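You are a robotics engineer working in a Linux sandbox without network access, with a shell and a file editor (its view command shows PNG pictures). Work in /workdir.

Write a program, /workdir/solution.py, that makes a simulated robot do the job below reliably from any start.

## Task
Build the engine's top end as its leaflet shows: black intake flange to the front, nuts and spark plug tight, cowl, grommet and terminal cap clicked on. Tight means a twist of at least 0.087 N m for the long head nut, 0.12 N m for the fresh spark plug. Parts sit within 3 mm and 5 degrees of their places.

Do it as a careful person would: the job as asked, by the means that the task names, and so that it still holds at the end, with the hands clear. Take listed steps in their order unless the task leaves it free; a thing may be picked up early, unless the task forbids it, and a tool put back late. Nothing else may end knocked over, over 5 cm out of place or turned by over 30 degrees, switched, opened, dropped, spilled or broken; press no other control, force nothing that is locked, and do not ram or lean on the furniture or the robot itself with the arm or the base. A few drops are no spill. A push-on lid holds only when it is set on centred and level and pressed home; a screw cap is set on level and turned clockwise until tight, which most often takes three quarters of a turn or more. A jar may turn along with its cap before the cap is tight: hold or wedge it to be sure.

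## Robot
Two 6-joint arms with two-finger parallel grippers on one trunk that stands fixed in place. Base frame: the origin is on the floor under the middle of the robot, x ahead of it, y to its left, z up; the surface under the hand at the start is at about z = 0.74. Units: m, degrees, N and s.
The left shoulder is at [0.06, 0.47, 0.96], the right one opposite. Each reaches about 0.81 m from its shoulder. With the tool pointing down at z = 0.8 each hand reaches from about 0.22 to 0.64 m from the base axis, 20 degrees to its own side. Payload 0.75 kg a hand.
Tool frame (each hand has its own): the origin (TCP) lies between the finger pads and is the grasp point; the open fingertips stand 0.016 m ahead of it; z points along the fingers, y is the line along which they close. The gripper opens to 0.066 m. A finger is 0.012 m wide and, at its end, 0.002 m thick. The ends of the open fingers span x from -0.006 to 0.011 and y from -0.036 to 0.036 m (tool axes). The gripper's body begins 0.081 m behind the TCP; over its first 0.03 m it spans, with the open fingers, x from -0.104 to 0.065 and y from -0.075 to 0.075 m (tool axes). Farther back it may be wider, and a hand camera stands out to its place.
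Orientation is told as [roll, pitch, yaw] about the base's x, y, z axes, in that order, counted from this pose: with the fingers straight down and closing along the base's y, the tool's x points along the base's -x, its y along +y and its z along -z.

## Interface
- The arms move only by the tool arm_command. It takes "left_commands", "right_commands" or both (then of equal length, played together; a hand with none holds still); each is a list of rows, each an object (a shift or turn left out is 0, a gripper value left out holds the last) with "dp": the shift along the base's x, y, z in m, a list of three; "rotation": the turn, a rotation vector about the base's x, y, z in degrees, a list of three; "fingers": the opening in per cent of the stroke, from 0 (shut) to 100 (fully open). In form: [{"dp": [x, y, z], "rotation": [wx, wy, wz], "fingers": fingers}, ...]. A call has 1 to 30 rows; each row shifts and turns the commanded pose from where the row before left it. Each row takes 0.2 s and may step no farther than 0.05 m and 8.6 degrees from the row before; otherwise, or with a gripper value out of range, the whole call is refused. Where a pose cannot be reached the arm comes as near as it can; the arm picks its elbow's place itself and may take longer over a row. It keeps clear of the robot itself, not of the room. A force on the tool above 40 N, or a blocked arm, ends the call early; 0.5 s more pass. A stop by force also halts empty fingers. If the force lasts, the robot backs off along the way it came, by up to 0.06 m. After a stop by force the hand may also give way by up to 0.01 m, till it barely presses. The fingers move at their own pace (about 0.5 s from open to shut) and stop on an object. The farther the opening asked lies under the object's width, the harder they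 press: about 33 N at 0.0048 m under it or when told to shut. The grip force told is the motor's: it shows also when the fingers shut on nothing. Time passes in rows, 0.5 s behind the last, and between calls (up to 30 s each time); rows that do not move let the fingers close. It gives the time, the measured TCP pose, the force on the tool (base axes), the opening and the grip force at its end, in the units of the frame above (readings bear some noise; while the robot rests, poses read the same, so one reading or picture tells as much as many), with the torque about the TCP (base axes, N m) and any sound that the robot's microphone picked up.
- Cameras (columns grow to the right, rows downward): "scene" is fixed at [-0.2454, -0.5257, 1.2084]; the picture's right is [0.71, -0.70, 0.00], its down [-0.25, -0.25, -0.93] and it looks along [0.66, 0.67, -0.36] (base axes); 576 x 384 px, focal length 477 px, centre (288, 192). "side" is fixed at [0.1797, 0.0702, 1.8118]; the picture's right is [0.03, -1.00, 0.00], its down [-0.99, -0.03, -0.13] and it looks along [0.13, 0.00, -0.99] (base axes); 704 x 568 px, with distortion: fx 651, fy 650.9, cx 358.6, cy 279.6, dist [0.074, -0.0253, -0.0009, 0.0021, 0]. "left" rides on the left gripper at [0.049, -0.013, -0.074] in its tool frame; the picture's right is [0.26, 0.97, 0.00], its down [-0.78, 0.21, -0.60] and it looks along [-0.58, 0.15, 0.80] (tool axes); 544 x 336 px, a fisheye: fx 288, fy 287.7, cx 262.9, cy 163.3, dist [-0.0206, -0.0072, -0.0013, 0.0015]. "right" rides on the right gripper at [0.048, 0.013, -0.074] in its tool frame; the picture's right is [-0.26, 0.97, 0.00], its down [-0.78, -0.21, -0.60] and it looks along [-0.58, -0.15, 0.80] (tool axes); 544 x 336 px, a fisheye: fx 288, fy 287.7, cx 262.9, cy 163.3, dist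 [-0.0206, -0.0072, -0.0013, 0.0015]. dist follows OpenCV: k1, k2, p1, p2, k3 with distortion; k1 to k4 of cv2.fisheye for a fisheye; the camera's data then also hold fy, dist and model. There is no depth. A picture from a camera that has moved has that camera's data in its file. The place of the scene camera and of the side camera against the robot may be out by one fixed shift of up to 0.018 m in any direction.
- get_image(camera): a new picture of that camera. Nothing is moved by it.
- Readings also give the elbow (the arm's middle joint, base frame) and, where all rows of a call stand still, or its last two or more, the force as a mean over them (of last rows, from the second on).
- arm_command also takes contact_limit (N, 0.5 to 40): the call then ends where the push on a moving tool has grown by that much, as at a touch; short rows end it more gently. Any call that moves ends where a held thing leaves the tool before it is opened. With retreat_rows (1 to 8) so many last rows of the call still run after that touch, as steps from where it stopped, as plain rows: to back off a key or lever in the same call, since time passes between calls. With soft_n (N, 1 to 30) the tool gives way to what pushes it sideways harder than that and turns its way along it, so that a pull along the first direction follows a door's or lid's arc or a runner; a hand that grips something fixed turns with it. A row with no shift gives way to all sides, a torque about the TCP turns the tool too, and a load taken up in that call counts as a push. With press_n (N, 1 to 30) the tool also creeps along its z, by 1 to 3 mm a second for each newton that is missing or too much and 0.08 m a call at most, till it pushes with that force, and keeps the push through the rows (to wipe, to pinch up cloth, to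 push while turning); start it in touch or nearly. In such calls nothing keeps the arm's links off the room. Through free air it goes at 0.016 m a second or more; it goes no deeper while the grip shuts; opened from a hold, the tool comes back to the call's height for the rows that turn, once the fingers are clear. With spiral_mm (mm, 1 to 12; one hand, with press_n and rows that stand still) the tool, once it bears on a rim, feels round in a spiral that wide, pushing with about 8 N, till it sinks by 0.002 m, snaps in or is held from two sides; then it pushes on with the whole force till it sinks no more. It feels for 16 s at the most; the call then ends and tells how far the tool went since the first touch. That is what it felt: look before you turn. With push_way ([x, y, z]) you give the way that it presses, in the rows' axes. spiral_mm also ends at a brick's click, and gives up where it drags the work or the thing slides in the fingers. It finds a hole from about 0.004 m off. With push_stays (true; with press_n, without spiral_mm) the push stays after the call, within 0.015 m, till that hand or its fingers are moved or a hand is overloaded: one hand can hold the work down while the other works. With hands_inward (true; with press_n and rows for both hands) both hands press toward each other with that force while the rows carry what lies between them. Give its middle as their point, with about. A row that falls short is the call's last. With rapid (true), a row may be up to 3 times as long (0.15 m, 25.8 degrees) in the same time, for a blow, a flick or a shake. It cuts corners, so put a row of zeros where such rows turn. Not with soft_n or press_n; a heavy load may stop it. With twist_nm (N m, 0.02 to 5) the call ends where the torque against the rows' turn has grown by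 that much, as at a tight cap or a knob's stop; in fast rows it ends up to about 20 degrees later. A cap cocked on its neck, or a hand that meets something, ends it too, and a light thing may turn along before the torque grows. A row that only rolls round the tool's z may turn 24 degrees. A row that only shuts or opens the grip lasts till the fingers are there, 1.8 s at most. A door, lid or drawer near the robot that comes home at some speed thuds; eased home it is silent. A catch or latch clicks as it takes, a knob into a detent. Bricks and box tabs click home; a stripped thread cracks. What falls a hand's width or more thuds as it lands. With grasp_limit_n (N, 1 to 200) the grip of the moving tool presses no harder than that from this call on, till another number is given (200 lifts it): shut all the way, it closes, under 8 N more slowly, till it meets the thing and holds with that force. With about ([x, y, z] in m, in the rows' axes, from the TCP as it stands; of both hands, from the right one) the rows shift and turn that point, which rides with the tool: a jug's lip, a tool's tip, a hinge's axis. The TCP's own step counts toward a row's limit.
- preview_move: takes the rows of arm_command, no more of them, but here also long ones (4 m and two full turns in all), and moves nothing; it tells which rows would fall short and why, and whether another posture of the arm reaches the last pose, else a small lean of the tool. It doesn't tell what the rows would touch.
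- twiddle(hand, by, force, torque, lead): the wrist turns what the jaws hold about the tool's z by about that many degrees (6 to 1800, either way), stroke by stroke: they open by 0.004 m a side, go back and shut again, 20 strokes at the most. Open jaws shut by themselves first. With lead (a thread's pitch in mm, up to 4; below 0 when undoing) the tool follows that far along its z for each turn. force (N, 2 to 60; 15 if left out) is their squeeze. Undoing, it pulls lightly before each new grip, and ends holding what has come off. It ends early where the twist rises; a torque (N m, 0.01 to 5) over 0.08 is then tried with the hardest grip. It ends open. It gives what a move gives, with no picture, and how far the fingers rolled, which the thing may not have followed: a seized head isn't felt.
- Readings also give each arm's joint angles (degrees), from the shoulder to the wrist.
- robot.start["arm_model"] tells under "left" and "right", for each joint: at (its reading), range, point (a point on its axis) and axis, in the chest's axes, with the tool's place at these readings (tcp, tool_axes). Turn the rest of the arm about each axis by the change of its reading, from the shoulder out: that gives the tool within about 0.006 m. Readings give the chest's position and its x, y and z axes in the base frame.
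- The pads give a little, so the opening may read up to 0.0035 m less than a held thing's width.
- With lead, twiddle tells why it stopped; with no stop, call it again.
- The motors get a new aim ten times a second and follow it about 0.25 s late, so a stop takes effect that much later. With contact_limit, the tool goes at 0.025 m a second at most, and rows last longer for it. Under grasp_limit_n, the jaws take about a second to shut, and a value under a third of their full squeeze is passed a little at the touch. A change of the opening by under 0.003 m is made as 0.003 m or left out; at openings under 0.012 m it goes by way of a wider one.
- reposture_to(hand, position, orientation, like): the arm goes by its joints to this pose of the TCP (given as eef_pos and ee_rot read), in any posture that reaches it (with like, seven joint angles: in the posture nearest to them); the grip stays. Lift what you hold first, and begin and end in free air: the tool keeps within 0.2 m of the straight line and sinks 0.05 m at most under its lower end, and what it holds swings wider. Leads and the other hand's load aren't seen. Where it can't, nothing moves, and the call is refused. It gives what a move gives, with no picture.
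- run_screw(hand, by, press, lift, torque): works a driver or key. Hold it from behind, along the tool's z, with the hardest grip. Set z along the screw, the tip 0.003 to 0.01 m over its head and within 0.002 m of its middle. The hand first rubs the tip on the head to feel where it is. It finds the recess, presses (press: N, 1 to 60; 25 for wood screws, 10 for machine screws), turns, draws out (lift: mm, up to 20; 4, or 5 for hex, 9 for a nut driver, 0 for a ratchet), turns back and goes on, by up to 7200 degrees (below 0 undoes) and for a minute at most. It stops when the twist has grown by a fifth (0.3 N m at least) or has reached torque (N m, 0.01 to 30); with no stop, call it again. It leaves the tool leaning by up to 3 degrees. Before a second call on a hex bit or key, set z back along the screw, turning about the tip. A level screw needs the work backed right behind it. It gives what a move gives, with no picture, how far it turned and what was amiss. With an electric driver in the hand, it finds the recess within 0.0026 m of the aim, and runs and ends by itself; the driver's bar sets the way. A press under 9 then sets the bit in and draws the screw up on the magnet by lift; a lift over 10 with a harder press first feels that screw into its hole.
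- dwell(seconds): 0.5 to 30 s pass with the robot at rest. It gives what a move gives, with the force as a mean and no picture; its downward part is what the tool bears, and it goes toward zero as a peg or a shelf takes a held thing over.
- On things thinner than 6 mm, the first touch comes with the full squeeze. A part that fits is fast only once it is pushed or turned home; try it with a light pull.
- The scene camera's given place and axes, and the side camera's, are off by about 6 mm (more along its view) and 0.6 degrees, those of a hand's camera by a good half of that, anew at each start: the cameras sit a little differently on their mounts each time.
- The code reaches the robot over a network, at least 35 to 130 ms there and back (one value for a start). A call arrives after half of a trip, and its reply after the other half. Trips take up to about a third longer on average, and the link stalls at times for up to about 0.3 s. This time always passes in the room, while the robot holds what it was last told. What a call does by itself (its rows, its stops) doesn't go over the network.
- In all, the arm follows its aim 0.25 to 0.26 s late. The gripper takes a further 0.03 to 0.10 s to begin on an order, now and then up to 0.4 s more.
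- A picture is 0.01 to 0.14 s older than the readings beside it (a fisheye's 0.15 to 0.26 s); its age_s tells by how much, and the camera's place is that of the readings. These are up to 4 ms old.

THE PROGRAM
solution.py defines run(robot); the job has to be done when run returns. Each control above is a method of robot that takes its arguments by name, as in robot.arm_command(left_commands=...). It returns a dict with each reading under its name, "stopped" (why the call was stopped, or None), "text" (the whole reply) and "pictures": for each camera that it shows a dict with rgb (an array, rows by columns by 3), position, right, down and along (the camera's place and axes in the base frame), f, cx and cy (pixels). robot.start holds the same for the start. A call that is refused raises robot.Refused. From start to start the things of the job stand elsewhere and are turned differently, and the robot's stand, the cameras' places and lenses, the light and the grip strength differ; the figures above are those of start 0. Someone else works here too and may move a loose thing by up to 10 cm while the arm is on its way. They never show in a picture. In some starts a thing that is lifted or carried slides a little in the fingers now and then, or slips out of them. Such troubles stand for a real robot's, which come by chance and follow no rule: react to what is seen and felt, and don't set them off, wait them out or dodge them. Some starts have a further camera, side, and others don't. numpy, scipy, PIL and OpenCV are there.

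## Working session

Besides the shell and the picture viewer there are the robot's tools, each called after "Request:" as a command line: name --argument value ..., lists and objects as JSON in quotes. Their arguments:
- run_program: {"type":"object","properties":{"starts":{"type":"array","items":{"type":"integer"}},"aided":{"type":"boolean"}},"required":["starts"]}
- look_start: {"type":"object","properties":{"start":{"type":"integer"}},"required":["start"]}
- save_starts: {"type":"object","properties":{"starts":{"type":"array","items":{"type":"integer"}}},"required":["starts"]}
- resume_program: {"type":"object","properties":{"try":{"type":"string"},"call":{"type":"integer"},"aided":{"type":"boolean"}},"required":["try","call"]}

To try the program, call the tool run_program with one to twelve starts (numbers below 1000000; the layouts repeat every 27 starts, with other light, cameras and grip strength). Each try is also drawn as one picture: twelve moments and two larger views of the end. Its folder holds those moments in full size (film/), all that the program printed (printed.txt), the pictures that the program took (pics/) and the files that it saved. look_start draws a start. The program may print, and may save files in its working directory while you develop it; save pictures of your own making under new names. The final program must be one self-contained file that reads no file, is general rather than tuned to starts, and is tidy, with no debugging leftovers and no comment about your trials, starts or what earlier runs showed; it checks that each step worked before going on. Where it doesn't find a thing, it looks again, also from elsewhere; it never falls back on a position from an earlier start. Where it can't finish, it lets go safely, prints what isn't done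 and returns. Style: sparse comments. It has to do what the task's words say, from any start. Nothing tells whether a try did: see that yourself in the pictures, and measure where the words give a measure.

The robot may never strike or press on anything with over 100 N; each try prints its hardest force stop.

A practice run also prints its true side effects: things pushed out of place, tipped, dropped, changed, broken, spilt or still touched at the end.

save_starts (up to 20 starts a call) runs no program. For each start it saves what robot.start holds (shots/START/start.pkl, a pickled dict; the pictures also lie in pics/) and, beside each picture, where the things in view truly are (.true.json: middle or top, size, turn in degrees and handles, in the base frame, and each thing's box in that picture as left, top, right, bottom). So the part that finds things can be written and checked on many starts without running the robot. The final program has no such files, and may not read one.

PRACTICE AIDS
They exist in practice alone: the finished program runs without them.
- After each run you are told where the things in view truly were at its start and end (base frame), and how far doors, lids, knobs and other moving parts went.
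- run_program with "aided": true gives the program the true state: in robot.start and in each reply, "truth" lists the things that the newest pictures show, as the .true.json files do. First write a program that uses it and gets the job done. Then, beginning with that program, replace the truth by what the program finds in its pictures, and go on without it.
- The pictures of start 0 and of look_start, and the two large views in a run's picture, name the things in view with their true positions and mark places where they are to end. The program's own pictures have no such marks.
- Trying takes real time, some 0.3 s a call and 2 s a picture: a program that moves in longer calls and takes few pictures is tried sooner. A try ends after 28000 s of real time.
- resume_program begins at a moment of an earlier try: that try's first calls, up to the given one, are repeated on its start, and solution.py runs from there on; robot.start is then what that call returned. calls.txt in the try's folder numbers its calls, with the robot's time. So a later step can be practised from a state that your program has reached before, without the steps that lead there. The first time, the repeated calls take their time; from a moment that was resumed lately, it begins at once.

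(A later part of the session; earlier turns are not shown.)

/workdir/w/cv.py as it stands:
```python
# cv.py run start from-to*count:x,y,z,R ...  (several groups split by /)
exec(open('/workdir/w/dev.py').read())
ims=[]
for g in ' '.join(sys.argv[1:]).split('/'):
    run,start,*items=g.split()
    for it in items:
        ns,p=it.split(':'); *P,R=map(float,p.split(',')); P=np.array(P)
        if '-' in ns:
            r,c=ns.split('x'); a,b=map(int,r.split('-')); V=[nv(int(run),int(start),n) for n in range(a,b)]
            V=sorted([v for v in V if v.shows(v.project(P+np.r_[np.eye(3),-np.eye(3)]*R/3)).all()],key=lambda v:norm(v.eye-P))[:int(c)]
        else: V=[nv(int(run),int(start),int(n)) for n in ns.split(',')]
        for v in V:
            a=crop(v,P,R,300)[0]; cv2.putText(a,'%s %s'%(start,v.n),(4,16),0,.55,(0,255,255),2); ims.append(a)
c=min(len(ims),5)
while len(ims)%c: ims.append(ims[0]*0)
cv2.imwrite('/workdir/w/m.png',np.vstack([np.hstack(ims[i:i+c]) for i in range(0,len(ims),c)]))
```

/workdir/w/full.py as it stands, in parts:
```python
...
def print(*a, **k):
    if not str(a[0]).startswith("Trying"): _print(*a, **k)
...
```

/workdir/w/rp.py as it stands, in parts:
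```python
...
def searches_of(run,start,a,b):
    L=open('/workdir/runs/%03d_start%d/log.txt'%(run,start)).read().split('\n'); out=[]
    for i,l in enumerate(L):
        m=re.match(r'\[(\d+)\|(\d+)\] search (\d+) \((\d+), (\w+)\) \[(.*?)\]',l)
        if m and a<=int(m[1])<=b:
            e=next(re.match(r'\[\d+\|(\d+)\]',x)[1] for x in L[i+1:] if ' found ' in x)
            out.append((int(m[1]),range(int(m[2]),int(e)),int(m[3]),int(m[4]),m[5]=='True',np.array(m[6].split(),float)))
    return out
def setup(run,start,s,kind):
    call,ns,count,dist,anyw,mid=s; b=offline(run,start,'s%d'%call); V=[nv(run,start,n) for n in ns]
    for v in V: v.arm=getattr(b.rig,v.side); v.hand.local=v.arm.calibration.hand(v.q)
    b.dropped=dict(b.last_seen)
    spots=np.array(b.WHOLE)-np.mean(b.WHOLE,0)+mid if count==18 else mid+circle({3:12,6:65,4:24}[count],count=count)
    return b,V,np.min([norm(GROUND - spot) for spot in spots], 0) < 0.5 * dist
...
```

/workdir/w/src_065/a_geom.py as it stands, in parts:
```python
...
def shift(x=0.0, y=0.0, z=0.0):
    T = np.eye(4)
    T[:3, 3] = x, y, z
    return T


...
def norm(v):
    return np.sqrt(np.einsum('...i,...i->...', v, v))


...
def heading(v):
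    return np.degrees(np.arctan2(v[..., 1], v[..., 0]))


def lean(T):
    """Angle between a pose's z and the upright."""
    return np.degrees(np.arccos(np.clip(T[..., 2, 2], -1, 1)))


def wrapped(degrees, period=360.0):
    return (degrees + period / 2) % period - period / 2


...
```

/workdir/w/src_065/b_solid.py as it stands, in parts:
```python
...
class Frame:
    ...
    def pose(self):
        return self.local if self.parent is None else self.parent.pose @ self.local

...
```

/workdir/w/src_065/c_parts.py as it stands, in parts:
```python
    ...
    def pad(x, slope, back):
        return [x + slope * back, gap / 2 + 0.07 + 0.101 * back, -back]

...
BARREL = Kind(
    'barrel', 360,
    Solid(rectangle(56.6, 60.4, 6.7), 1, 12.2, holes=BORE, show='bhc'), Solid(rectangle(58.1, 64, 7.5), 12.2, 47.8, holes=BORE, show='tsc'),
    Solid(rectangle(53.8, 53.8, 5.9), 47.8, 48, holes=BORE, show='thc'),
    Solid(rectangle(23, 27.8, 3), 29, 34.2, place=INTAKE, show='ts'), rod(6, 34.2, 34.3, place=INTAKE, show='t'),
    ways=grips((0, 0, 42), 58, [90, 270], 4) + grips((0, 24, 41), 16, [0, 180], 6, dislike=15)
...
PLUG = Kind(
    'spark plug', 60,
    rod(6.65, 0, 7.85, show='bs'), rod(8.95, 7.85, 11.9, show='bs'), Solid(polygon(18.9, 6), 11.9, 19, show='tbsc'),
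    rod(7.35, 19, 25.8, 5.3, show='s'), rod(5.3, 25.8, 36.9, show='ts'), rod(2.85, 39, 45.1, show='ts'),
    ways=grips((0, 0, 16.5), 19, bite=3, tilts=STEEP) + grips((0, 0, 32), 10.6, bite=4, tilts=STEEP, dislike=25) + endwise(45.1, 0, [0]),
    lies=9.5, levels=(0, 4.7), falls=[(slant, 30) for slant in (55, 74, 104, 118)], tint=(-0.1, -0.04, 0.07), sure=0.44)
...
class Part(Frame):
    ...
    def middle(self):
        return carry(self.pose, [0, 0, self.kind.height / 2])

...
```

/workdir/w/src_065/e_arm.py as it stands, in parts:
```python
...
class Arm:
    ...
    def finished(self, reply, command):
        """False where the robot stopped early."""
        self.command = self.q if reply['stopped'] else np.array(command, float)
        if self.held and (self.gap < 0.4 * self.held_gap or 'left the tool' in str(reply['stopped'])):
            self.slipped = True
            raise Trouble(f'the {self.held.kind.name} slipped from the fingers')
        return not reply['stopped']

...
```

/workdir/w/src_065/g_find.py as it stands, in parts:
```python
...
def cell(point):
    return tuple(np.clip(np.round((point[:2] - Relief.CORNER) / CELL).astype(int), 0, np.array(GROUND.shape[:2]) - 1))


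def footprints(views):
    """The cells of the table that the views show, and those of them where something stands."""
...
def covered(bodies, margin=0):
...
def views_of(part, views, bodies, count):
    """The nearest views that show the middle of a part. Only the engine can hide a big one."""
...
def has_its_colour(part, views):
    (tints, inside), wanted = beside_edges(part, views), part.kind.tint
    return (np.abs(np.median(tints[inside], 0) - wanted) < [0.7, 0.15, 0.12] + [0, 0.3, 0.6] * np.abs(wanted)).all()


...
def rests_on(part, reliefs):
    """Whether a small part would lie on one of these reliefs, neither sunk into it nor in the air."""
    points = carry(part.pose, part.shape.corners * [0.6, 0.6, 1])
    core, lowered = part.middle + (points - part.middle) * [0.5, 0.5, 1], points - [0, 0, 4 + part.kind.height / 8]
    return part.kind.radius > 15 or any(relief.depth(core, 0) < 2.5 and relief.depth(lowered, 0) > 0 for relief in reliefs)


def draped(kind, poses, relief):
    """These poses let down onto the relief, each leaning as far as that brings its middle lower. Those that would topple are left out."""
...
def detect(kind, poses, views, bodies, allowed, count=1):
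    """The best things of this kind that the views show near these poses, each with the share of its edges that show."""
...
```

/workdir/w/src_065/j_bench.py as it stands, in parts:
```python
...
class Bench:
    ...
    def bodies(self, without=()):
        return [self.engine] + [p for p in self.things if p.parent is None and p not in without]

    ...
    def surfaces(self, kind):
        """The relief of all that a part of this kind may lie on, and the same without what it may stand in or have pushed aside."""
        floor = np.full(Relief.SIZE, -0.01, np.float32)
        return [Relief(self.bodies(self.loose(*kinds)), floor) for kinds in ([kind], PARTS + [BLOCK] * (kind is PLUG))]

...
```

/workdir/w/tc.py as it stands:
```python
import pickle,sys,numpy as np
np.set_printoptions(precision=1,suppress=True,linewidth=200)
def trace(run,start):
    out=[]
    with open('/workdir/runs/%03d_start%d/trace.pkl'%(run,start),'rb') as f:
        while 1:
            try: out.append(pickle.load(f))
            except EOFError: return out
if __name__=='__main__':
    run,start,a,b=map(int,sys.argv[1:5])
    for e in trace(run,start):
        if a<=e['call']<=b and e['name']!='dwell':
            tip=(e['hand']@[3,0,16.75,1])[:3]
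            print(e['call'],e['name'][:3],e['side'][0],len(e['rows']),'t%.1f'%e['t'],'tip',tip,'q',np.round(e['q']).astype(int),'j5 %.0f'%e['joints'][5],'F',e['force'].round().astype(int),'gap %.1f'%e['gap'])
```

View /workdir/w/m.png

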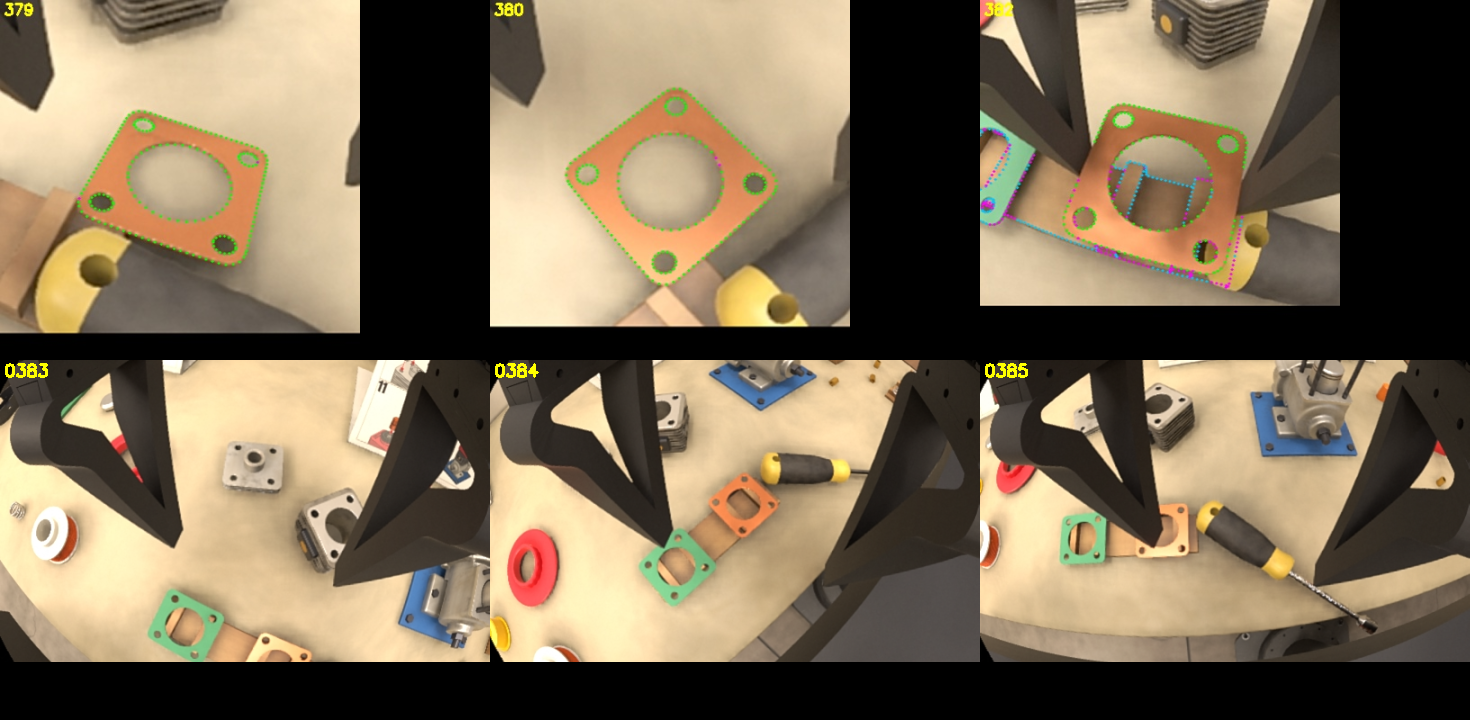

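```bash
cd /workdir; python w/cv.py 65 629 93-152x8:41,-131,8,55; cp w/m.png w/a.png; python w/cv.py 65 634 109-158x8:41,87,33,75; cp w/m.png w/b.png; python - <<'E'
import cv2,numpy as np
a=cv2.imread('/workdir/w/a.png');b=cv2.imread('/workdir/w/b.png');w=max(a.shape[1],b.shape[1])
p=lambda x:np.pad(x,((0,0),(0,w-x.shape[1]),(0,0)))
m=np.vstack([p(a),p(b)]);print(m.shape);cv2.imwrite('/workdir/w/m.png',m)
E
cat w/src/g_find.py; cat w/rp.py
```

```text
(1200, 1500, 3)


# ---------------------------------------------------------------- finding things

CELL = 2
GROUND = np.stack(np.meshgrid(*[np.arange(c, c + n, CELL) for c, n in zip(Relief.CORNER, Relief.SIZE)], indexing='ij'), -1)


def cell(point):
    return tuple(np.clip(np.round((point[:2] - Relief.CORNER) / CELL).astype(int), 0, np.array(GROUND.shape[:2]) - 1))


def footprints(views):
    """The cells of the table that the views show, and those of them where something stands."""
    seen, bare = np.zeros((2,) + GROUND.shape[:2])
    for view in views:
        near = norm(GROUND - view.eye[:2]) < 330
        points = np.c_[GROUND[near], np.full(near.sum(), 3)]
        uv, weight = view.project(points), norm(points - view.eye) ** -2.0
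        seen[near] += weight * view.shows(uv)
        bare[near] += weight * view.at(view.bare, uv)
    return seen > 0, (seen > 0) & (bare <= 0.35 * seen)


def covered(bodies, margin=0):
    mask = np.zeros(GROUND.shape[:2], np.uint8)
    for body in bodies:
        for solid in body.shape.solids:
            cells = (carry(body.pose, solid.corners)[:, :2] - Relief.CORNER) / CELL
            cv2.fillConvexPoly(mask, cv2.convexHull(np.round(cells[:, ::-1]).astype(np.int32)), 1)
    return widened(mask, margin // CELL) > 0


def neighbours(bodies, point, reach=130):
    return [body for body in bodies if norm(body.pose[:2, 3] - point[:2]) < reach]


def views_of(part, views, bodies, count):
    """The nearest views that show the middle of a part. Only the engine can hide a big one."""
    point = part.middle
    around = point + np.r_[np.eye(3), -np.eye(3)] * 4
    blockers = neighbours(bodies if part.kind.radius < 15 else neighbours(bodies, np.zeros(2), 10), point, 110)
    views = (view for view in sorted(views, key=lambda view: norm(view.eye - point)) if view.shows(view.project(around)).all())
    views = list(islice((view for view in views if not any(hidden(body, around[2:3], view.eye).any() for body in blockers)), count))
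    return [view for view in views if norm(view.eye - point) < 1.6 * norm(views[0].eye - point) + 30]


def play(kind):
    return min(7 + kind.radius / 5, 14)


def box_grid(step, *reaches):
    return np.stack(np.meshgrid(*[square_grid(reach, step)[0, :, 1] for reach in reaches], indexing='ij'), -1)


def slid(part, views, blockers, grid, lenient=0.0, far=1e6):
    """Shifts a part to the point of this grid where its edges match the views best, and not too far. Gives that match."""
    total, count, axes = np.zeros(grid.shape[:3]), 10, (part.pose @ inverse(part.local))[:3, :3]
    for view in views:
        edges = view.outline(part, blockers)
        if len(edges) > 8:
            here, *moved = view.project(part.middle + np.r_[np.zeros((1, 3)), axes.T])
            scores = view.matches(part.pose, edges, grid @ (moved - here))
            total += len(edges) * (scores + lenient * (maximum_filter(scores, 3) - scores))
            count += len(edges)
    best = (total / count - norm(grid) / far).argmax()
    part.local = shift(*grid.reshape(-1, 3)[best]) @ part.local
    return total.flat[best] / count


def search(part, views, blockers, guesses, grid, loose):
    """Finds a part near one of these poses, the nearer to the first the likelier. Gives the share of its edges that show."""
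    pairs, reaches = [(view, part) for view in views], (7, 5, 4, 3, 2, 2) * (part.kind is not WASHER) + (1.5, 1.5)
    far = 3.6 * max(part.kind.radius, part.kind.height) if part.parent else 150

    def doubt():
        return norm(offset(part.local, guesses[0]) / spread(300, far))

    def fitted(guess):
        part.local = guess
        support = share(refine(pairs, {part: (guess, loose)}, blockers, reaches)[0])
        return support - doubt(), support, part.local

    def moved(guess):
        part.local = guess
        return slid(part, views, blockers, grid, far=1.5 * far) - doubt() / 1.5, part.local
    fits = [fitted(guesses[0])]
    if part.parent is None or fits[0][0] < part.kind.sure + 0.2:
        fits += [fitted(pose) for _, pose in sorted(map(moved, guesses), key=lambda m: -m[0])[:5]]
    _, support, part.local = max(fits, key=lambda f: f[0] - (part.parent is not None and not between_pads(part.shape, f[2], views[0].gap)))
    return support


def fit(part, views, blockers, loose, reach=0, anchors=()):
    """Fits a resting part to the views. Gives the share of its edges that they confirm."""
    free = {view.hand: (view.hand.local, spread(0.12, 0.5)) for view in views}
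    free[part] = part.local, loose
    pairs = dict.fromkeys((view, body) for view in views for body in [part, *anchors])
    support, _ = refine(pairs, free, blockers, (9, 7, 6, 5)[4 - reach:] + (4, 3, 2, 1.5, 1.5))
    return share({pair: value for pair, value in support.items() if pair[1] is part})


def beside_edges(part, views):
    """The colours on the two sides of a part's edges, and which of them lie on the part."""
    tints, inside = [np.zeros((2, 1, 3))], [[[True], [False]]]
    for view in views:
        edges = view.outline(part)
        P = carry(part.pose, edges[:, :3])
        side = unit(np.cross(P - view.eye, edges[:, 3:] @ part.pose[:3, :3].T))
        P = np.r_[P + 1.5 * side, P - 1.5 * side]
        tints.append(view.at(view.tints, view.project(P)).reshape(2, len(edges), 3))
        inside.append(hidden(part, P + 60 * unit(P - view.eye), view.eye).reshape(2, len(edges)))
    return np.concatenate(tints, 1), np.concatenate(inside, 1)


def has_its_colour(part, views):
    (tints, inside), wanted = beside_edges(part, views), part.kind.tint
    return (np.abs(np.median(tints[inside], 0) - wanted) < [0.7, 0.15, 0.12] + [0, 0.3, 0.6] * np.abs(wanted)).all()


def is_a_nut(part, views, support):
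    """Wood and the driver's handle have edges much like a nut's. A nut is yellow, and more so than what is round it."""
    tints, inside = beside_edges(part, views)
    bluer = (tints[0, :, 2] - tints[1, :, 2]) * np.where(inside[0], 1, -1)
    return np.median(tints[inside, 2]) < -0.24 and (support > 0.56 or (bluer[inside[0] != inside[1]] < -0.08).mean() > 0.78)


def mark_evidence(part, views, blockers):
    """Above 0 where the views show a part's mark on the side where its frame has it."""
    place, reverse, weights, level = MARKS[part.kind]
    total = 0.0
    for side, T in (1, part.pose @ place), (-1, part.pose @ reverse @ place):
        spot = carry(T, [(x, y, 0) for x, y in circle(2, count=4)])
        for view in views:
            facing, uv = unit(view.eye - T[:3, 3]) @ T[:3, 2], view.project(spot)
            if facing > 0.3 and view.shows(uv).all() and not any(hidden(b, spot, view.eye).any() for b in blockers if b is not part):
                total += side * facing * np.clip(view.at(view.tints, uv).mean(0) @ weights - level, -0.3, 0.6)
    return total


def placements(kind, rests, ground):
    """Every place where a thing of this kind could rest on these cells, roughly."""
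    half = int(max(kind.radius, kind.height) / CELL) + 2
    i, j = cell(np.zeros(2))
    for rest in rests:
        outline = covered([Part(kind, rest)])[i - half:i + half + 1, j - half:j + half + 1].astype(np.float32)
        cover = cv2.filter2D(ground.astype(np.float32), -1, outline / outline.sum(), borderType=cv2.BORDER_CONSTANT)
        points, cover = GROUND[cover > 0.5], cv2.GaussianBlur(cover, (0, 0), 2)[cover > 0.5]
        while len(points):
            point = points[cover.argmax()]
            yield shift(*point) @ rest
            others = np.abs(points - point).max(1) > 1.3 * play(kind)
            others &= (cover > min(cover.max() - 0.1, 0.62 if kind.lies else 1)) | (norm(points - point) > 0.8 * half * CELL)
            points, cover = points[others], cover[others]


def rests_on(part, reliefs):
    """Whether a small part would lie on one of these reliefs, neither sunk into it nor in the air."""
    points = carry(part.pose, part.shape.corners * [0.6, 0.6, 1])
    core, lowered = part.middle + (points - part.middle) * [0.5, 0.5, 1], points - [0, 0, 4 + part.kind.height / 8]
    return part.kind.radius > 15 or any(relief.depth(core, 0) < 2.5 and relief.depth(lowered, 0) > 0 for relief in reliefs)


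def draped(kind, poses, relief):
    """These poses let down onto the relief, each leaning as far as that brings its middle lower. Those that would topple are left out."""
    leans, points = LEANS[::1 if kind.radius > 15 else 5], kind.shape.edges[::len(kind.shape.edges) // 90 + 1, :3]
    for T in poses:
        middle = shift(*carry(T, [0, 0, kind.height / 2]))
        leaning = middle @ leans @ inverse(middle) @ T
        rises = relief.depth(carry(leaning, points) - [0, 0, 50], 0) - 50
        if lean(leans[rises.argmin()]) < 22.5:
            yield shift(z=rises.min()) @ leaning[rises.argmin()]


def perched(kind, poses, relief):
    """These poses raised to each height that the relief has round them."""
    for T in poses:
        around = carry(T, [0, 0, kind.height / 2]) * [1, 1, 0] + box_grid(2, 6, 6, 0).reshape(-1, 1, 3)
        heights, counts = np.unique(relief.depth(around, 0).round(), return_counts=True)
        yield from (shift(z=z) @ T for z in heights[counts > 5])


def detect(kind, poses, views, bodies, allowed, count=1):
    """The best things of this kind that the views show near these poses, each with the share of its edges that show."""
    parts, grid = [Part(kind, pose) for pose in poses], box_grid(play(kind) / 11.01, play(kind), play(kind), 0)

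    def match(part, looks):
        return slid(part, views_of(part, views, bodies, looks), neighbours(bodies, part.middle, 90) * (kind is RAILS), grid, 0.5)
    if len(parts) > 300 * count:
        parts = sorted(parts, key=lambda part: -match(Part(kind, part.pose), 1))[:150 * count]
    fitted, hands = [], [view.hand.local for view in views]
    for part in sorted(parts, key=lambda part: -match(part, 3))[:100 * count]:
        if len(fitted) < 6 + 5 * count and sum(norm(part.middle - other.middle) < 8 for _, other in fitted) < 5 and allowed(part):
            seen_by = views_of(part, views, bodies, 4)
            loose = spread([6, 6, 5] if kind.height < 3 else [1.5, 1.5, 5], [3, 3, 0.6])
            fitted.append((fit(part, seen_by, neighbours(bodies, part.middle), loose) if seen_by else 0, part))
            for view, hand in zip(views, hands):
                view.hand.local = hand
    best = []
    for support, part in sorted(fitted, key=lambda f: -f[0]):
        if support > part.sure and allowed(part) and all(norm((part.middle - other.middle)[:2]) > 1.5 * kind.radius for _, other in best):
            best.append((support, part))
    return best[:count]


def opened(mask, radius):
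    disc = cv2.getStructuringElement(cv2.MORPH_ELLIPSE, (2 * (radius // CELL) + 1,) * 2)
    return cv2.morphologyEx(mask.astype(np.uint8), cv2.MORPH_OPEN, disc) > 0


def without_shadows(taken, known):
    """The taken cells but for the known ones and the scraps that hang on to these."""
    labels = cv2.connectedComponents(opened(taken & ~known, 4).astype(np.uint8))[1]
    scraps = np.unique(labels[widened(known.astype(np.uint8), 2) > 0])
    scraps = scraps[(scraps > 0) & (np.bincount(labels.ravel())[scraps] < 300)]
    return taken & ~known & ~np.isin(labels, scraps)


def bulky(taken):
    """The cells of things that are much bigger than a nut."""
    labels = cv2.connectedComponents(opened(taken, 4).astype(np.uint8))[1]
    return (labels > 0) & (np.bincount(labels.ravel())[labels] > 400)


def behind_the_rim(taken):
    x, y = np.moveaxis(GROUND, -1, 0)
    rim = (taken[:, np.abs(y[0]) < 300].mean(1) > 0.8) & (x[:, 0] < -180)
    return x > x[rim, 0].max(initial=-999)


def on_table(taken):
    """The cells that belong neither to the table's surroundings nor to a leaflet."""
    vast = cv2.morphologyEx(taken.astype(np.uint8), cv2.MORPH_OPEN, np.ones((41, 61), np.uint8))
    return (widened(vast, 7) == 0) & behind_the_rim(taken)


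def clutter_heights(unknown, body_front):
    """Heights to keep above, for cells that hold unknown things: wider things count as higher, and leaflets lean back."""
    x = GROUND[..., 0]
    things = (opened(unknown, 4) & behind_the_rim(unknown)).astype(np.uint8)
    heights = np.where(things, np.minimum(8 + 2.3 * CELL * cv2.distanceTransform(things, cv2.DIST_L2, 3), 60), -0.5)
    walls = cv2.morphologyEx(things * (x > 100), cv2.MORPH_CLOSE, np.ones((1, 41), np.uint8))
    walls = np.maximum.accumulate(cv2.morphologyEx(walls, cv2.MORPH_OPEN, np.ones((11, 61), np.uint8)), 0)
    heights = np.where(walls, np.clip(2.3 * CELL * np.cumsum(walls, 0), heights, 280), heights)
    heights[x < body_front] = 98
    return np.kron(heights, np.ones((CELL, CELL))).astype(np.float32)
exec(open('/workdir/w/dev.py').read())
import re
def searches_of(run,start,a,b):
    L=open('/workdir/runs/%03d_start%d/log.txt'%(run,start)).read().split('\n'); out=[]
    for i,l in enumerate(L):
        m=re.match(r'\[(\d+)\|(\d+)\] search (\d+) \((\d+), (\w+)\) \[(.*?)\]',l)
        if m and a<=int(m[1])<=b:
            e=next(re.match(r'\[\d+\|(\d+)\]',x)[1] for x in L[i+1:] if ' found ' in x)
            out.append((int(m[1]),range(int(m[2]),int(e)),int(m[3]),int(m[4]),m[5]=='True',np.array(m[6].split(),float)))
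    return out
def setup(run,start,s,kind):
    call,ns,count,dist,anyw,mid=s; b=offline(run,start,'s%d'%call); V=[nv(run,start,n) for n in ns]
    for v in V: v.arm=getattr(b.rig,v.side); v.hand.local=v.arm.calibration.hand(v.q)
    b.dropped=dict(b.last_seen)
    spots=np.array(b.WHOLE)-np.mean(b.WHOLE,0)+mid if count==18 else mid+circle({3:12,6:65,4:24}[count],count=count)
    return b,V,np.min([norm(GROUND - spot) for spot in spots], 0) < 0.5 * dist
def replay(run,start,a,z,kind,only=lambda s:True):
    for s in searches_of(run,start,a,z):
        if only(s):
            t=time.time(); b,V,area=setup(run,start,s,kind); print(start,s[:1],s[2:],end=' '); b.take_in(V,area,s[4],kind); print('   %.0f s'%(time.time()-t))
```

View /workdir/w/m.png

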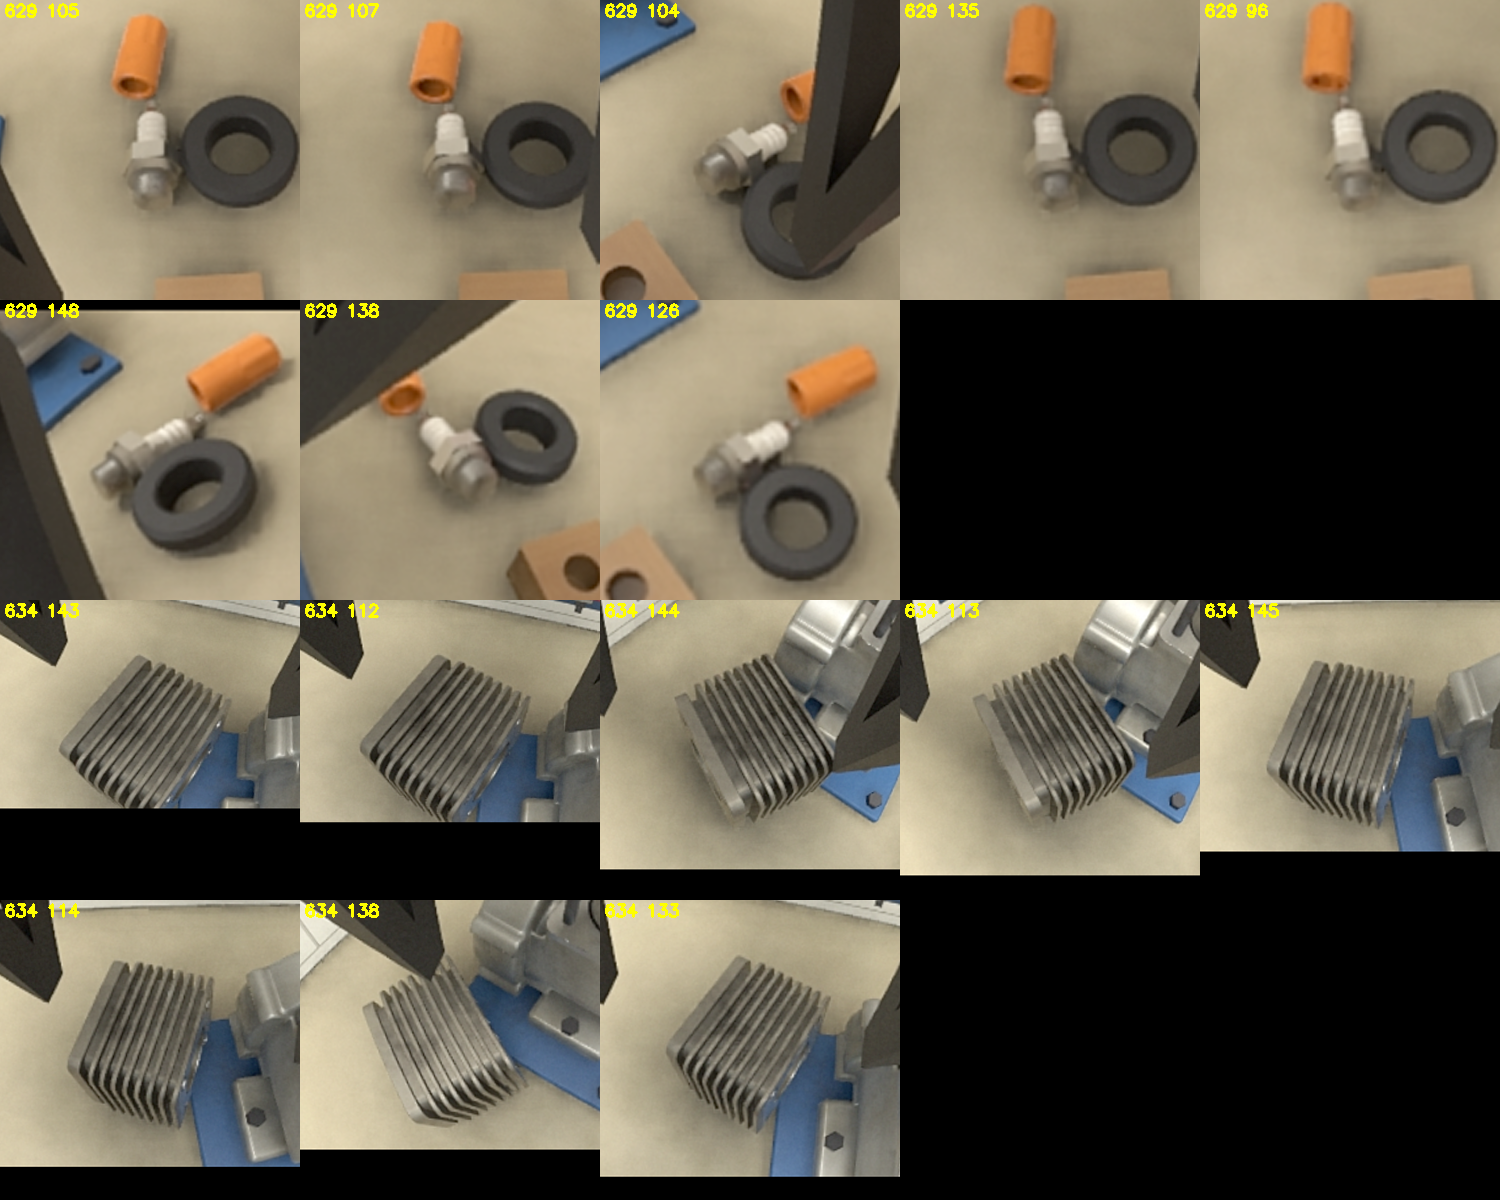

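```bash
cd /workdir; cat > w/z2.py <<'E'
exec(open('/workdir/w/rp.py').read())
S=searches_of(65,629,600,760)
for s in S: print(s)
for s in [S[0],S[-2]]:
    b,V,area=setup(65,629,s,PLUG)
    print([(p.kind.name,p.middle.round()) for p in b.things if norm(p.middle[:2]-[41,-131])<90])
    seen,taken=footprints(V)
    i,j=cell(np.array([41,-131.]))
    b.unknown = np.where(seen & (area | b.unseen), taken, b.unknown) & ~covered([b.engine], 6)
    free,poses=(b.odd_places if s[4] else b.usual_places)(PLUG,taken,area,True); poses=list(poses)
    C=covered(b.bodies())
    for r in range(i-15,i+16,1): print(''.join('#' if C[r,c] else 'F' if free[r,c] else 't' if taken[r,c] else '.' if area[r,c] else ' ' for c in range(j-30,j+20)))
    near=[T for T in poses if norm(Part(PLUG,T).middle[:2]-[41,-131])<14]
    print(len(poses),len(near),[(Part(PLUG,T).middle.round().tolist(),round(lean(T)),round(heading(T[:,2]))) for T in near if abs(wrapped(heading(T[:,2])))<30][:12])
    got=detect(PLUG,[shift(41,-131)@r for r in PLUG.rests+PLUG.falls],V,b.bodies(),lambda p:True)
    for sup,p in got: print(sup,p.middle,lean(p.pose),heading(p.pose[:,2]),rests_on(p,b.surfaces(PLUG)),has_its_colour(p,views_of(p,V,b.bodies(),3)),free[cell(p.middle)])
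E
python w/z2.py 2>&1 | tail -90
```

```text
(618, range(104, 108), 4, 170, False, array([ -25., -150.]))
(663, range(114, 130), 18, 280, False, array([-20.,   5.]))
(731, range(130, 136), 6, 230, True, array([-17., -67.]))
(756, range(136, 140), 4, 150, True, array([-0.,  0.]))
[('grommet', array([  37., -155.,    7.])), ('plug block', array([ -25., -150.,    8.])), ('terminal cap', array([  85., -126.,    8.]))]
..................................................
..................................................
.............t..t.t...............................
.........FFtttt########....FFF.FFF................
........FFttt############.ttFFFF.F................
......FFFttt##############tttFFFFF................
.....FFFttt################tttFFFF................
....FFFttt##################tttFFFF...............
....FFFtt####################ttFFFF...............
...FFFttt####################ttFFFF...............
..FFFFtt#####################tttFFFFF.............
..FFFFtt######################ttFFFFF.............
..FFFFtt######################ttFFFFF.............
..FFFFtt######################ttFFFF..............
..FFFFtt######################ttFFFF..............
..FFFFtt######################ttFFFF..............
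..FFFFtt######################ttFFFF..............
..FFFFtt#####################tttFFFF..............
..FFFFttt####################ttFFFFFF.............
...FFFFtt####################ttFFFFFF.............
....FFFttt##################tttFFFFFF.............
....FFFFttt################tttFFFFFFF.............
....FFFFFttt##############tttFFFFFF...............
.....FFFFFttt###########ttttFFFFFFF...............
......FFFFFttttt######t...tFFFFFFFF...............
.......FFFFFtttttttttt....FFFFFFFFFF..............
........FFFFFFFtttttt.......FFFFFFFF..............
.........FFFFFFFFFFF..........tttttttt........... 
...........FFFFFFF............ttttttttt.........  
.............F................########t.......    
............................tt#########......     
1091 58 [([52.0, -128.0, 23.0], 0, 0), ([52.0, -128.0, 23.0], 0, 0), ([40.0, -126.0, 23.0], 0, 0), ([52.0, -128.0, 23.0], 0, 0), ([40.0, -126.0, 23.0], 0, 0), ([52.0, -128.0, 27.0], 0, 0), ([52.0, -128.0, 27.0], 0, 0), ([40.0, -126.0, 27.0], 0, 0), ([52.0, -128.0, 27.0], 0, 0), ([40.0, -126.0, 27.0], 0, 0), ([42.0, -126.0, 10.0], 90, 0), ([54.0, -128.0, 10.0], 90, 0)]
0.7174721189591078 [  40.93 -131.61    8.52] 103.07199144250254 3.294293184393683 True True False
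[('grommet', array([  37., -155.,    7.])), ('plug block', array([ -25., -150.,    8.])), ('terminal cap', array([  85., -126.,    8.]))]
...........FFFFFFFFFFFFFFFF.......................
..........FFFFFFFFFFFFFFFFFF......................
.........FFFFFFFFFFFFFFFFFFFF.....................
........FFFFFFF########FFFFFFF....................
.......FFFFFF############FFFFFFFFF................
......FFFFFF##############FFFFFFFFF...............
.....FFFFFF################FFFFFFFF...............
.....FFFFF##################FFFFFFF...............
....FFFFF####################FFFFFF...............
....FFFFF####################FFFFFFF..............
...FFFFF#####################FFFFFFFF.............
...FFFFF######################FFFFFFF.............
..FFFFFF######################FFFFFFF.............
..FFFFFF######################FFFFFF..............
..FFFFFF######################FFFFFF..............
...FFFFF######################FFFFFF..............
..FFFFFF######################FFFFFF..............
..FFFFFF#####################FFFFFFF..............
..FFFFFFF####################FFFFFFF..............
..FFFFFFF####################FFFFFFF..............
..FFFFFFFF##################FFFFFFFFF.............
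...FFFFFFFF################FFFFFFFFF..............
....FFFFFFFF##############FFFFFFFFFF..............
.....FFFFFFFF###########FFFFFFFFFFFF..............
......FFFFFFFFFF######FFFFFFFFFFFFF...............
.......FFFFFFFFFFFFFFFFFFFFFFFFFFFFFFFFF..........
.........FFFFFFFFFFFFFFFFFFFFFFFFFFFFFFFF.........
..........FFFFFFFFFFFFFFFFFFFFFFFFFFFFFFFF........
..............FFFFFFFFFF..FFFFFFFFFFFFFFFFF.......
..........................FFFF########FFFFF.......
..........................FFFF#########FFFF.......
36739 627 [([54.0, -136.0, 23.0], 91, 12), ([42.0, -128.0, 18.0], 101, 14), ([30.0, -130.0, 16.0], 92, 12), ([40.0, -144.0, 21.0], 97, -13), ([52.0, -136.0, 20.0], 110, -13), ([40.0, -132.0, 19.0], 93, -12), ([28.0, -132.0, 18.0], 78, -12), ([40.0, -130.0, 25.0], 68, 3), ([52.0, -124.0, 14.0], 68, 3), ([38.0, -124.0, 22.0], 61, 23), ([40.0, -144.0, 26.0], 75, -10), ([52.0, -136.0, 26.0], 75, -10)]
0.7197802197802198 [  41.18 -131.35    8.4 ] 103.05943768033822 3.2439968054292248 True True True
```

```bash
cd /workdir; cat > w/z3.py <<'E'
exec(open('/workdir/w/rp.py').read().replace(r"\((\d+), (\w+)\)",r"\((\d+)[.\d]*, (\w+)\)"))
S=searches_of(65,634,610,850)
for s in S: print(s)
for s in [S[0],S[5]]:
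    b,V,area=setup(65,634,s,BARREL)
    seen,taken=footprints(V)
    i,j=cell(np.array([41,87.]))
    b.unknown = np.where(seen & (area | b.unseen), taken, b.unknown) & ~covered([b.engine], 6)
    free,poses=(b.odd_places if s[4] else b.usual_places)(BARREL,taken,area,True); poses=list(poses)
    near=[T for T in poses if norm(Part(BARREL,T).middle[:2]-[41,87])<14]
    print(len(poses),len(near),[(Part(BARREL,T).middle.round().tolist(),round(lean(T)),round(heading(T[:,2]))) for T in near][:12])
    P=[shift(41,87)@r for r in BARREL.falls]
    D=list(draped(BARREL,P,b.surfaces(BARREL)[0]))
    old=BARREL.sure; BARREL.sure=0.1
    for Q in near,P,D:
      got=detect(BARREL,Q,V,b.bodies(),lambda p:True)
      for sup,p in got: print(len(Q),sup,p.middle,lean(p.pose),heading(p.pose[:,2]),p.pose[2,:3],has_its_colour(p,views_of(p,V,b.bodies(),3)))
    BARREL.sure=old
E
python w/z3.py 2>&1 | tail -40 | cut -c1-400; python w/slips.py 2>&1 | tail -3; cat w/slips.py
```

```text
(626, range(112, 115), 3, 205, False, array([54., 86.]))
(639, range(115, 117), 3, 205, False, array([93.,  7.]))
(650, range(117, 133), 18, 280, False, array([-20.,   5.]))
(720, range(133, 139), 6, 230, True, array([-24.,  99.]))
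(747, range(139, 143), 4, 150, True, array([-0.,  0.]))
(767, range(143, 146), 3, 205, True, array([61., 86.]))
(782, range(146, 149), 3, 205, True, array([-112.,    8.]))
(797, range(149, 152), 3, 205, True, array([-140.,  469.]))
(812, range(152, 155), 3, 205, True, array([188., -91.]))
(827, range(155, 158), 3, 205, True, array([-10., 430.]))
1180 425 [([48.0, 84.0, 24.0], 0, 0), ([46.0, 86.0, 24.0], 0, 0), ([44.0, 88.0, 24.0], 0, 0), ([52.0, 86.0, 24.0], 0, 0), ([32.0, 92.0, 24.0], 0, 0), ([50.0, 86.0, 24.0], 0, 0), ([30.0, 92.0, 24.0], 0, 0), ([48.0, 86.0, 24.0], 0, 0), ([28.0, 90.0, 24.0], 0, 0), ([46.0, 86.0, 24.0], 0, 0), ([44.0, 84.0, 24.0], 0, 0), ([44.0, 84.0, 24.0], 0, 0)]
425 0.6394485683987274 [44.06 91.14 34.74] 87.99787808535777 -116.12799114510501 [ 1.   -0.01  0.03] True
341 0.3866481223922114 [36.73 75.23 34.3 ] 91.27227819564077 64.02211240659939 [ 1.   -0.   -0.02] True
341 0.426279602750191 [46.06 90.94 31.39] 85.50457921502338 -116.18129175524972 [-0.99  0.07  0.08] True
594 49 [([36.0, 74.0, 64.0], 90, 20), ([44.0, 82.0, 31.0], 95, 100), ([38.0, 78.0, 32.0], 92, 120), ([36.0, 76.0, 82.0], 82, 161), ([38.0, 74.0, 67.0], 87, -160), ([36.0, 74.0, 101.0], 103, -143), ([44.0, 84.0, 31.0], 83, -81), ([40.0, 80.0, 31.0], 85, -61), ([36.0, 78.0, 84.0], 109, -41), ([42.0, 74.0, 87.0], 85, 14), ([38.0, 76.0, 35.0], 91, 95), ([40.0, 78.0, 34.0], 92, 115)]
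49 0.3349019607843137 [51.81 97.23 34.18] 89.34608248857882 -124.83369995255673 [0.08 1.   0.01] True
341 0.3955773955773956 [39.31 85.68 32.23] 91.38223959994572 63.8752643290291 [ 0.01  1.   -0.02] True
341 0.45629510825982356 [44.95 90.47 31.69] 84.38514191294132 -116.11989509380547 [-0.99  0.04  0.1 ] True
    run=int(sys.argv[1])
            ~~~~~~~~^^^
IndexError: list index out of range
import sys,glob,re; sys.path.insert(0,'/workdir/w')
from tc import *
run=int(sys.argv[1])
for d in sorted(glob.glob('/workdir/runs/%03d_start*'%run)):
    s=int(d.split('start')[-1]); T={e['call']:e for e in trace(run,s)}; g=None
    for l in open(d+'/log.txt'):
        m=re.match(r'\[(\d+)\|',l)
        if not m: continue
        c=int(m[1])
        if ' gap ' in l and ' for ' in l: g=c
        if 'slipped' in l:
            e=T[c]; p=T[max(k for k in T if k<c)]; f=lambda e:(e['hand']@[3,0,16.75,1])[:3].round().astype(int)
            print(s,c,l.split()[3],'+%d'%(c-g),e['name'][:3],len(e['rows']),f(p),'->',f(e),'gap %.1f->%.1f'%(p['gap'],e['gap']),str(e['stopped'])[8:18])
```

```bash
cd /workdir; for r in 049 050 051 052 053 054 055 056 057 058 059 060 061 062 063; do n=$(ls -d runs/${r}_* 2>/dev/null| wc -l); echo -n "$r ($n) built $(grep -l 'top end is built' runs/${r}_*/printed.txt runs/${r}_*/log.txt 2>/dev/null | sed 's/\/[a-z]*.txt//' | sort -u | wc -l): "; for d in runs/${r}_*; do f=$d/log.txt; [ -f $f ] || f=$d/printed.txt; grep -oh "the [a-z ]* slipped from" $f; done | sort | uniq -c | sed 's/the //;s/ slipped from//' | tr -s ' \n' ' '; echo; done; cat runs/063_start100[0-9]/printed.txt runs/063_start101[01]/printed.txt | sort | uniq -c | sort -rn | head -20
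```

```text
049 (6) built 0:  2 nut 11 washer 
050 (12) built 0:  1 base gasket 1 spark plug 19 washer 
051 (12) built 0:  1 grommet 
052 (12) built 0:  1 barrel 6 copper gasket 1 nut 1 spark plug 3 washer 
053 (1) built 0: 
054 (1) built 0: 
055 (6) built 0: 
056 (12) built 0:  1 copper gasket 1 cowl 1 grommet 1 nut 1 washer 
057 (12) built 0:  1 nut 
058 (12) built 0:  1 cowl 1 grommet 1 spark plug 1 washer 
059 (12) built 0:  1 cowl 2 grommet 
060 (12) built 0:  2 copper gasket 
061 (12) built 0:  2 barrel 1 copper gasket 1 cowl 5 washer 
062 (12) built 0:  3 base gasket 2 copper gasket 1 cowl 2 head 5 washer 
063 (12) built 10:  1 base gasket 1 cowl 1 grommet 1 nut 1 spark plug 2 washer 
     10 The top end is built.
      4 Trying again: the nut is no longer where it was.
      2 Trying again: the washer slipped from the fingers.
      2 Trying again: the fingers missed the nut.
      1 Trying again: the washer is not on its seat.
      1 Trying again: the spark plug slipped from the fingers.
      1 Trying again: the right arm cannot reach that far.
      1 Trying again: the nut slipped from the fingers.
      1 Trying again: the grommet slipped from the fingers.
      1 Trying again: the fingers missed the washer.
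      1 Trying again: the fingers missed the spark plug.
      1 Trying again: the cowl slipped from the fingers.
      1 Trying again: the cowl is no longer where it was.
      1 Trying again: the base gasket sticks on its way down.
      1 Trying again: the base gasket slipped from the fingers.
      1 Stopped: the washer cannot be found.
      1 Stopped: the nut cannot be found.
      1 Not done: washer, nut, nut, nut, nut, spark plug, cowl, grommet, terminal cap.
      1 Not done: nut, spark plug, cowl, grommet, terminal cap.
```

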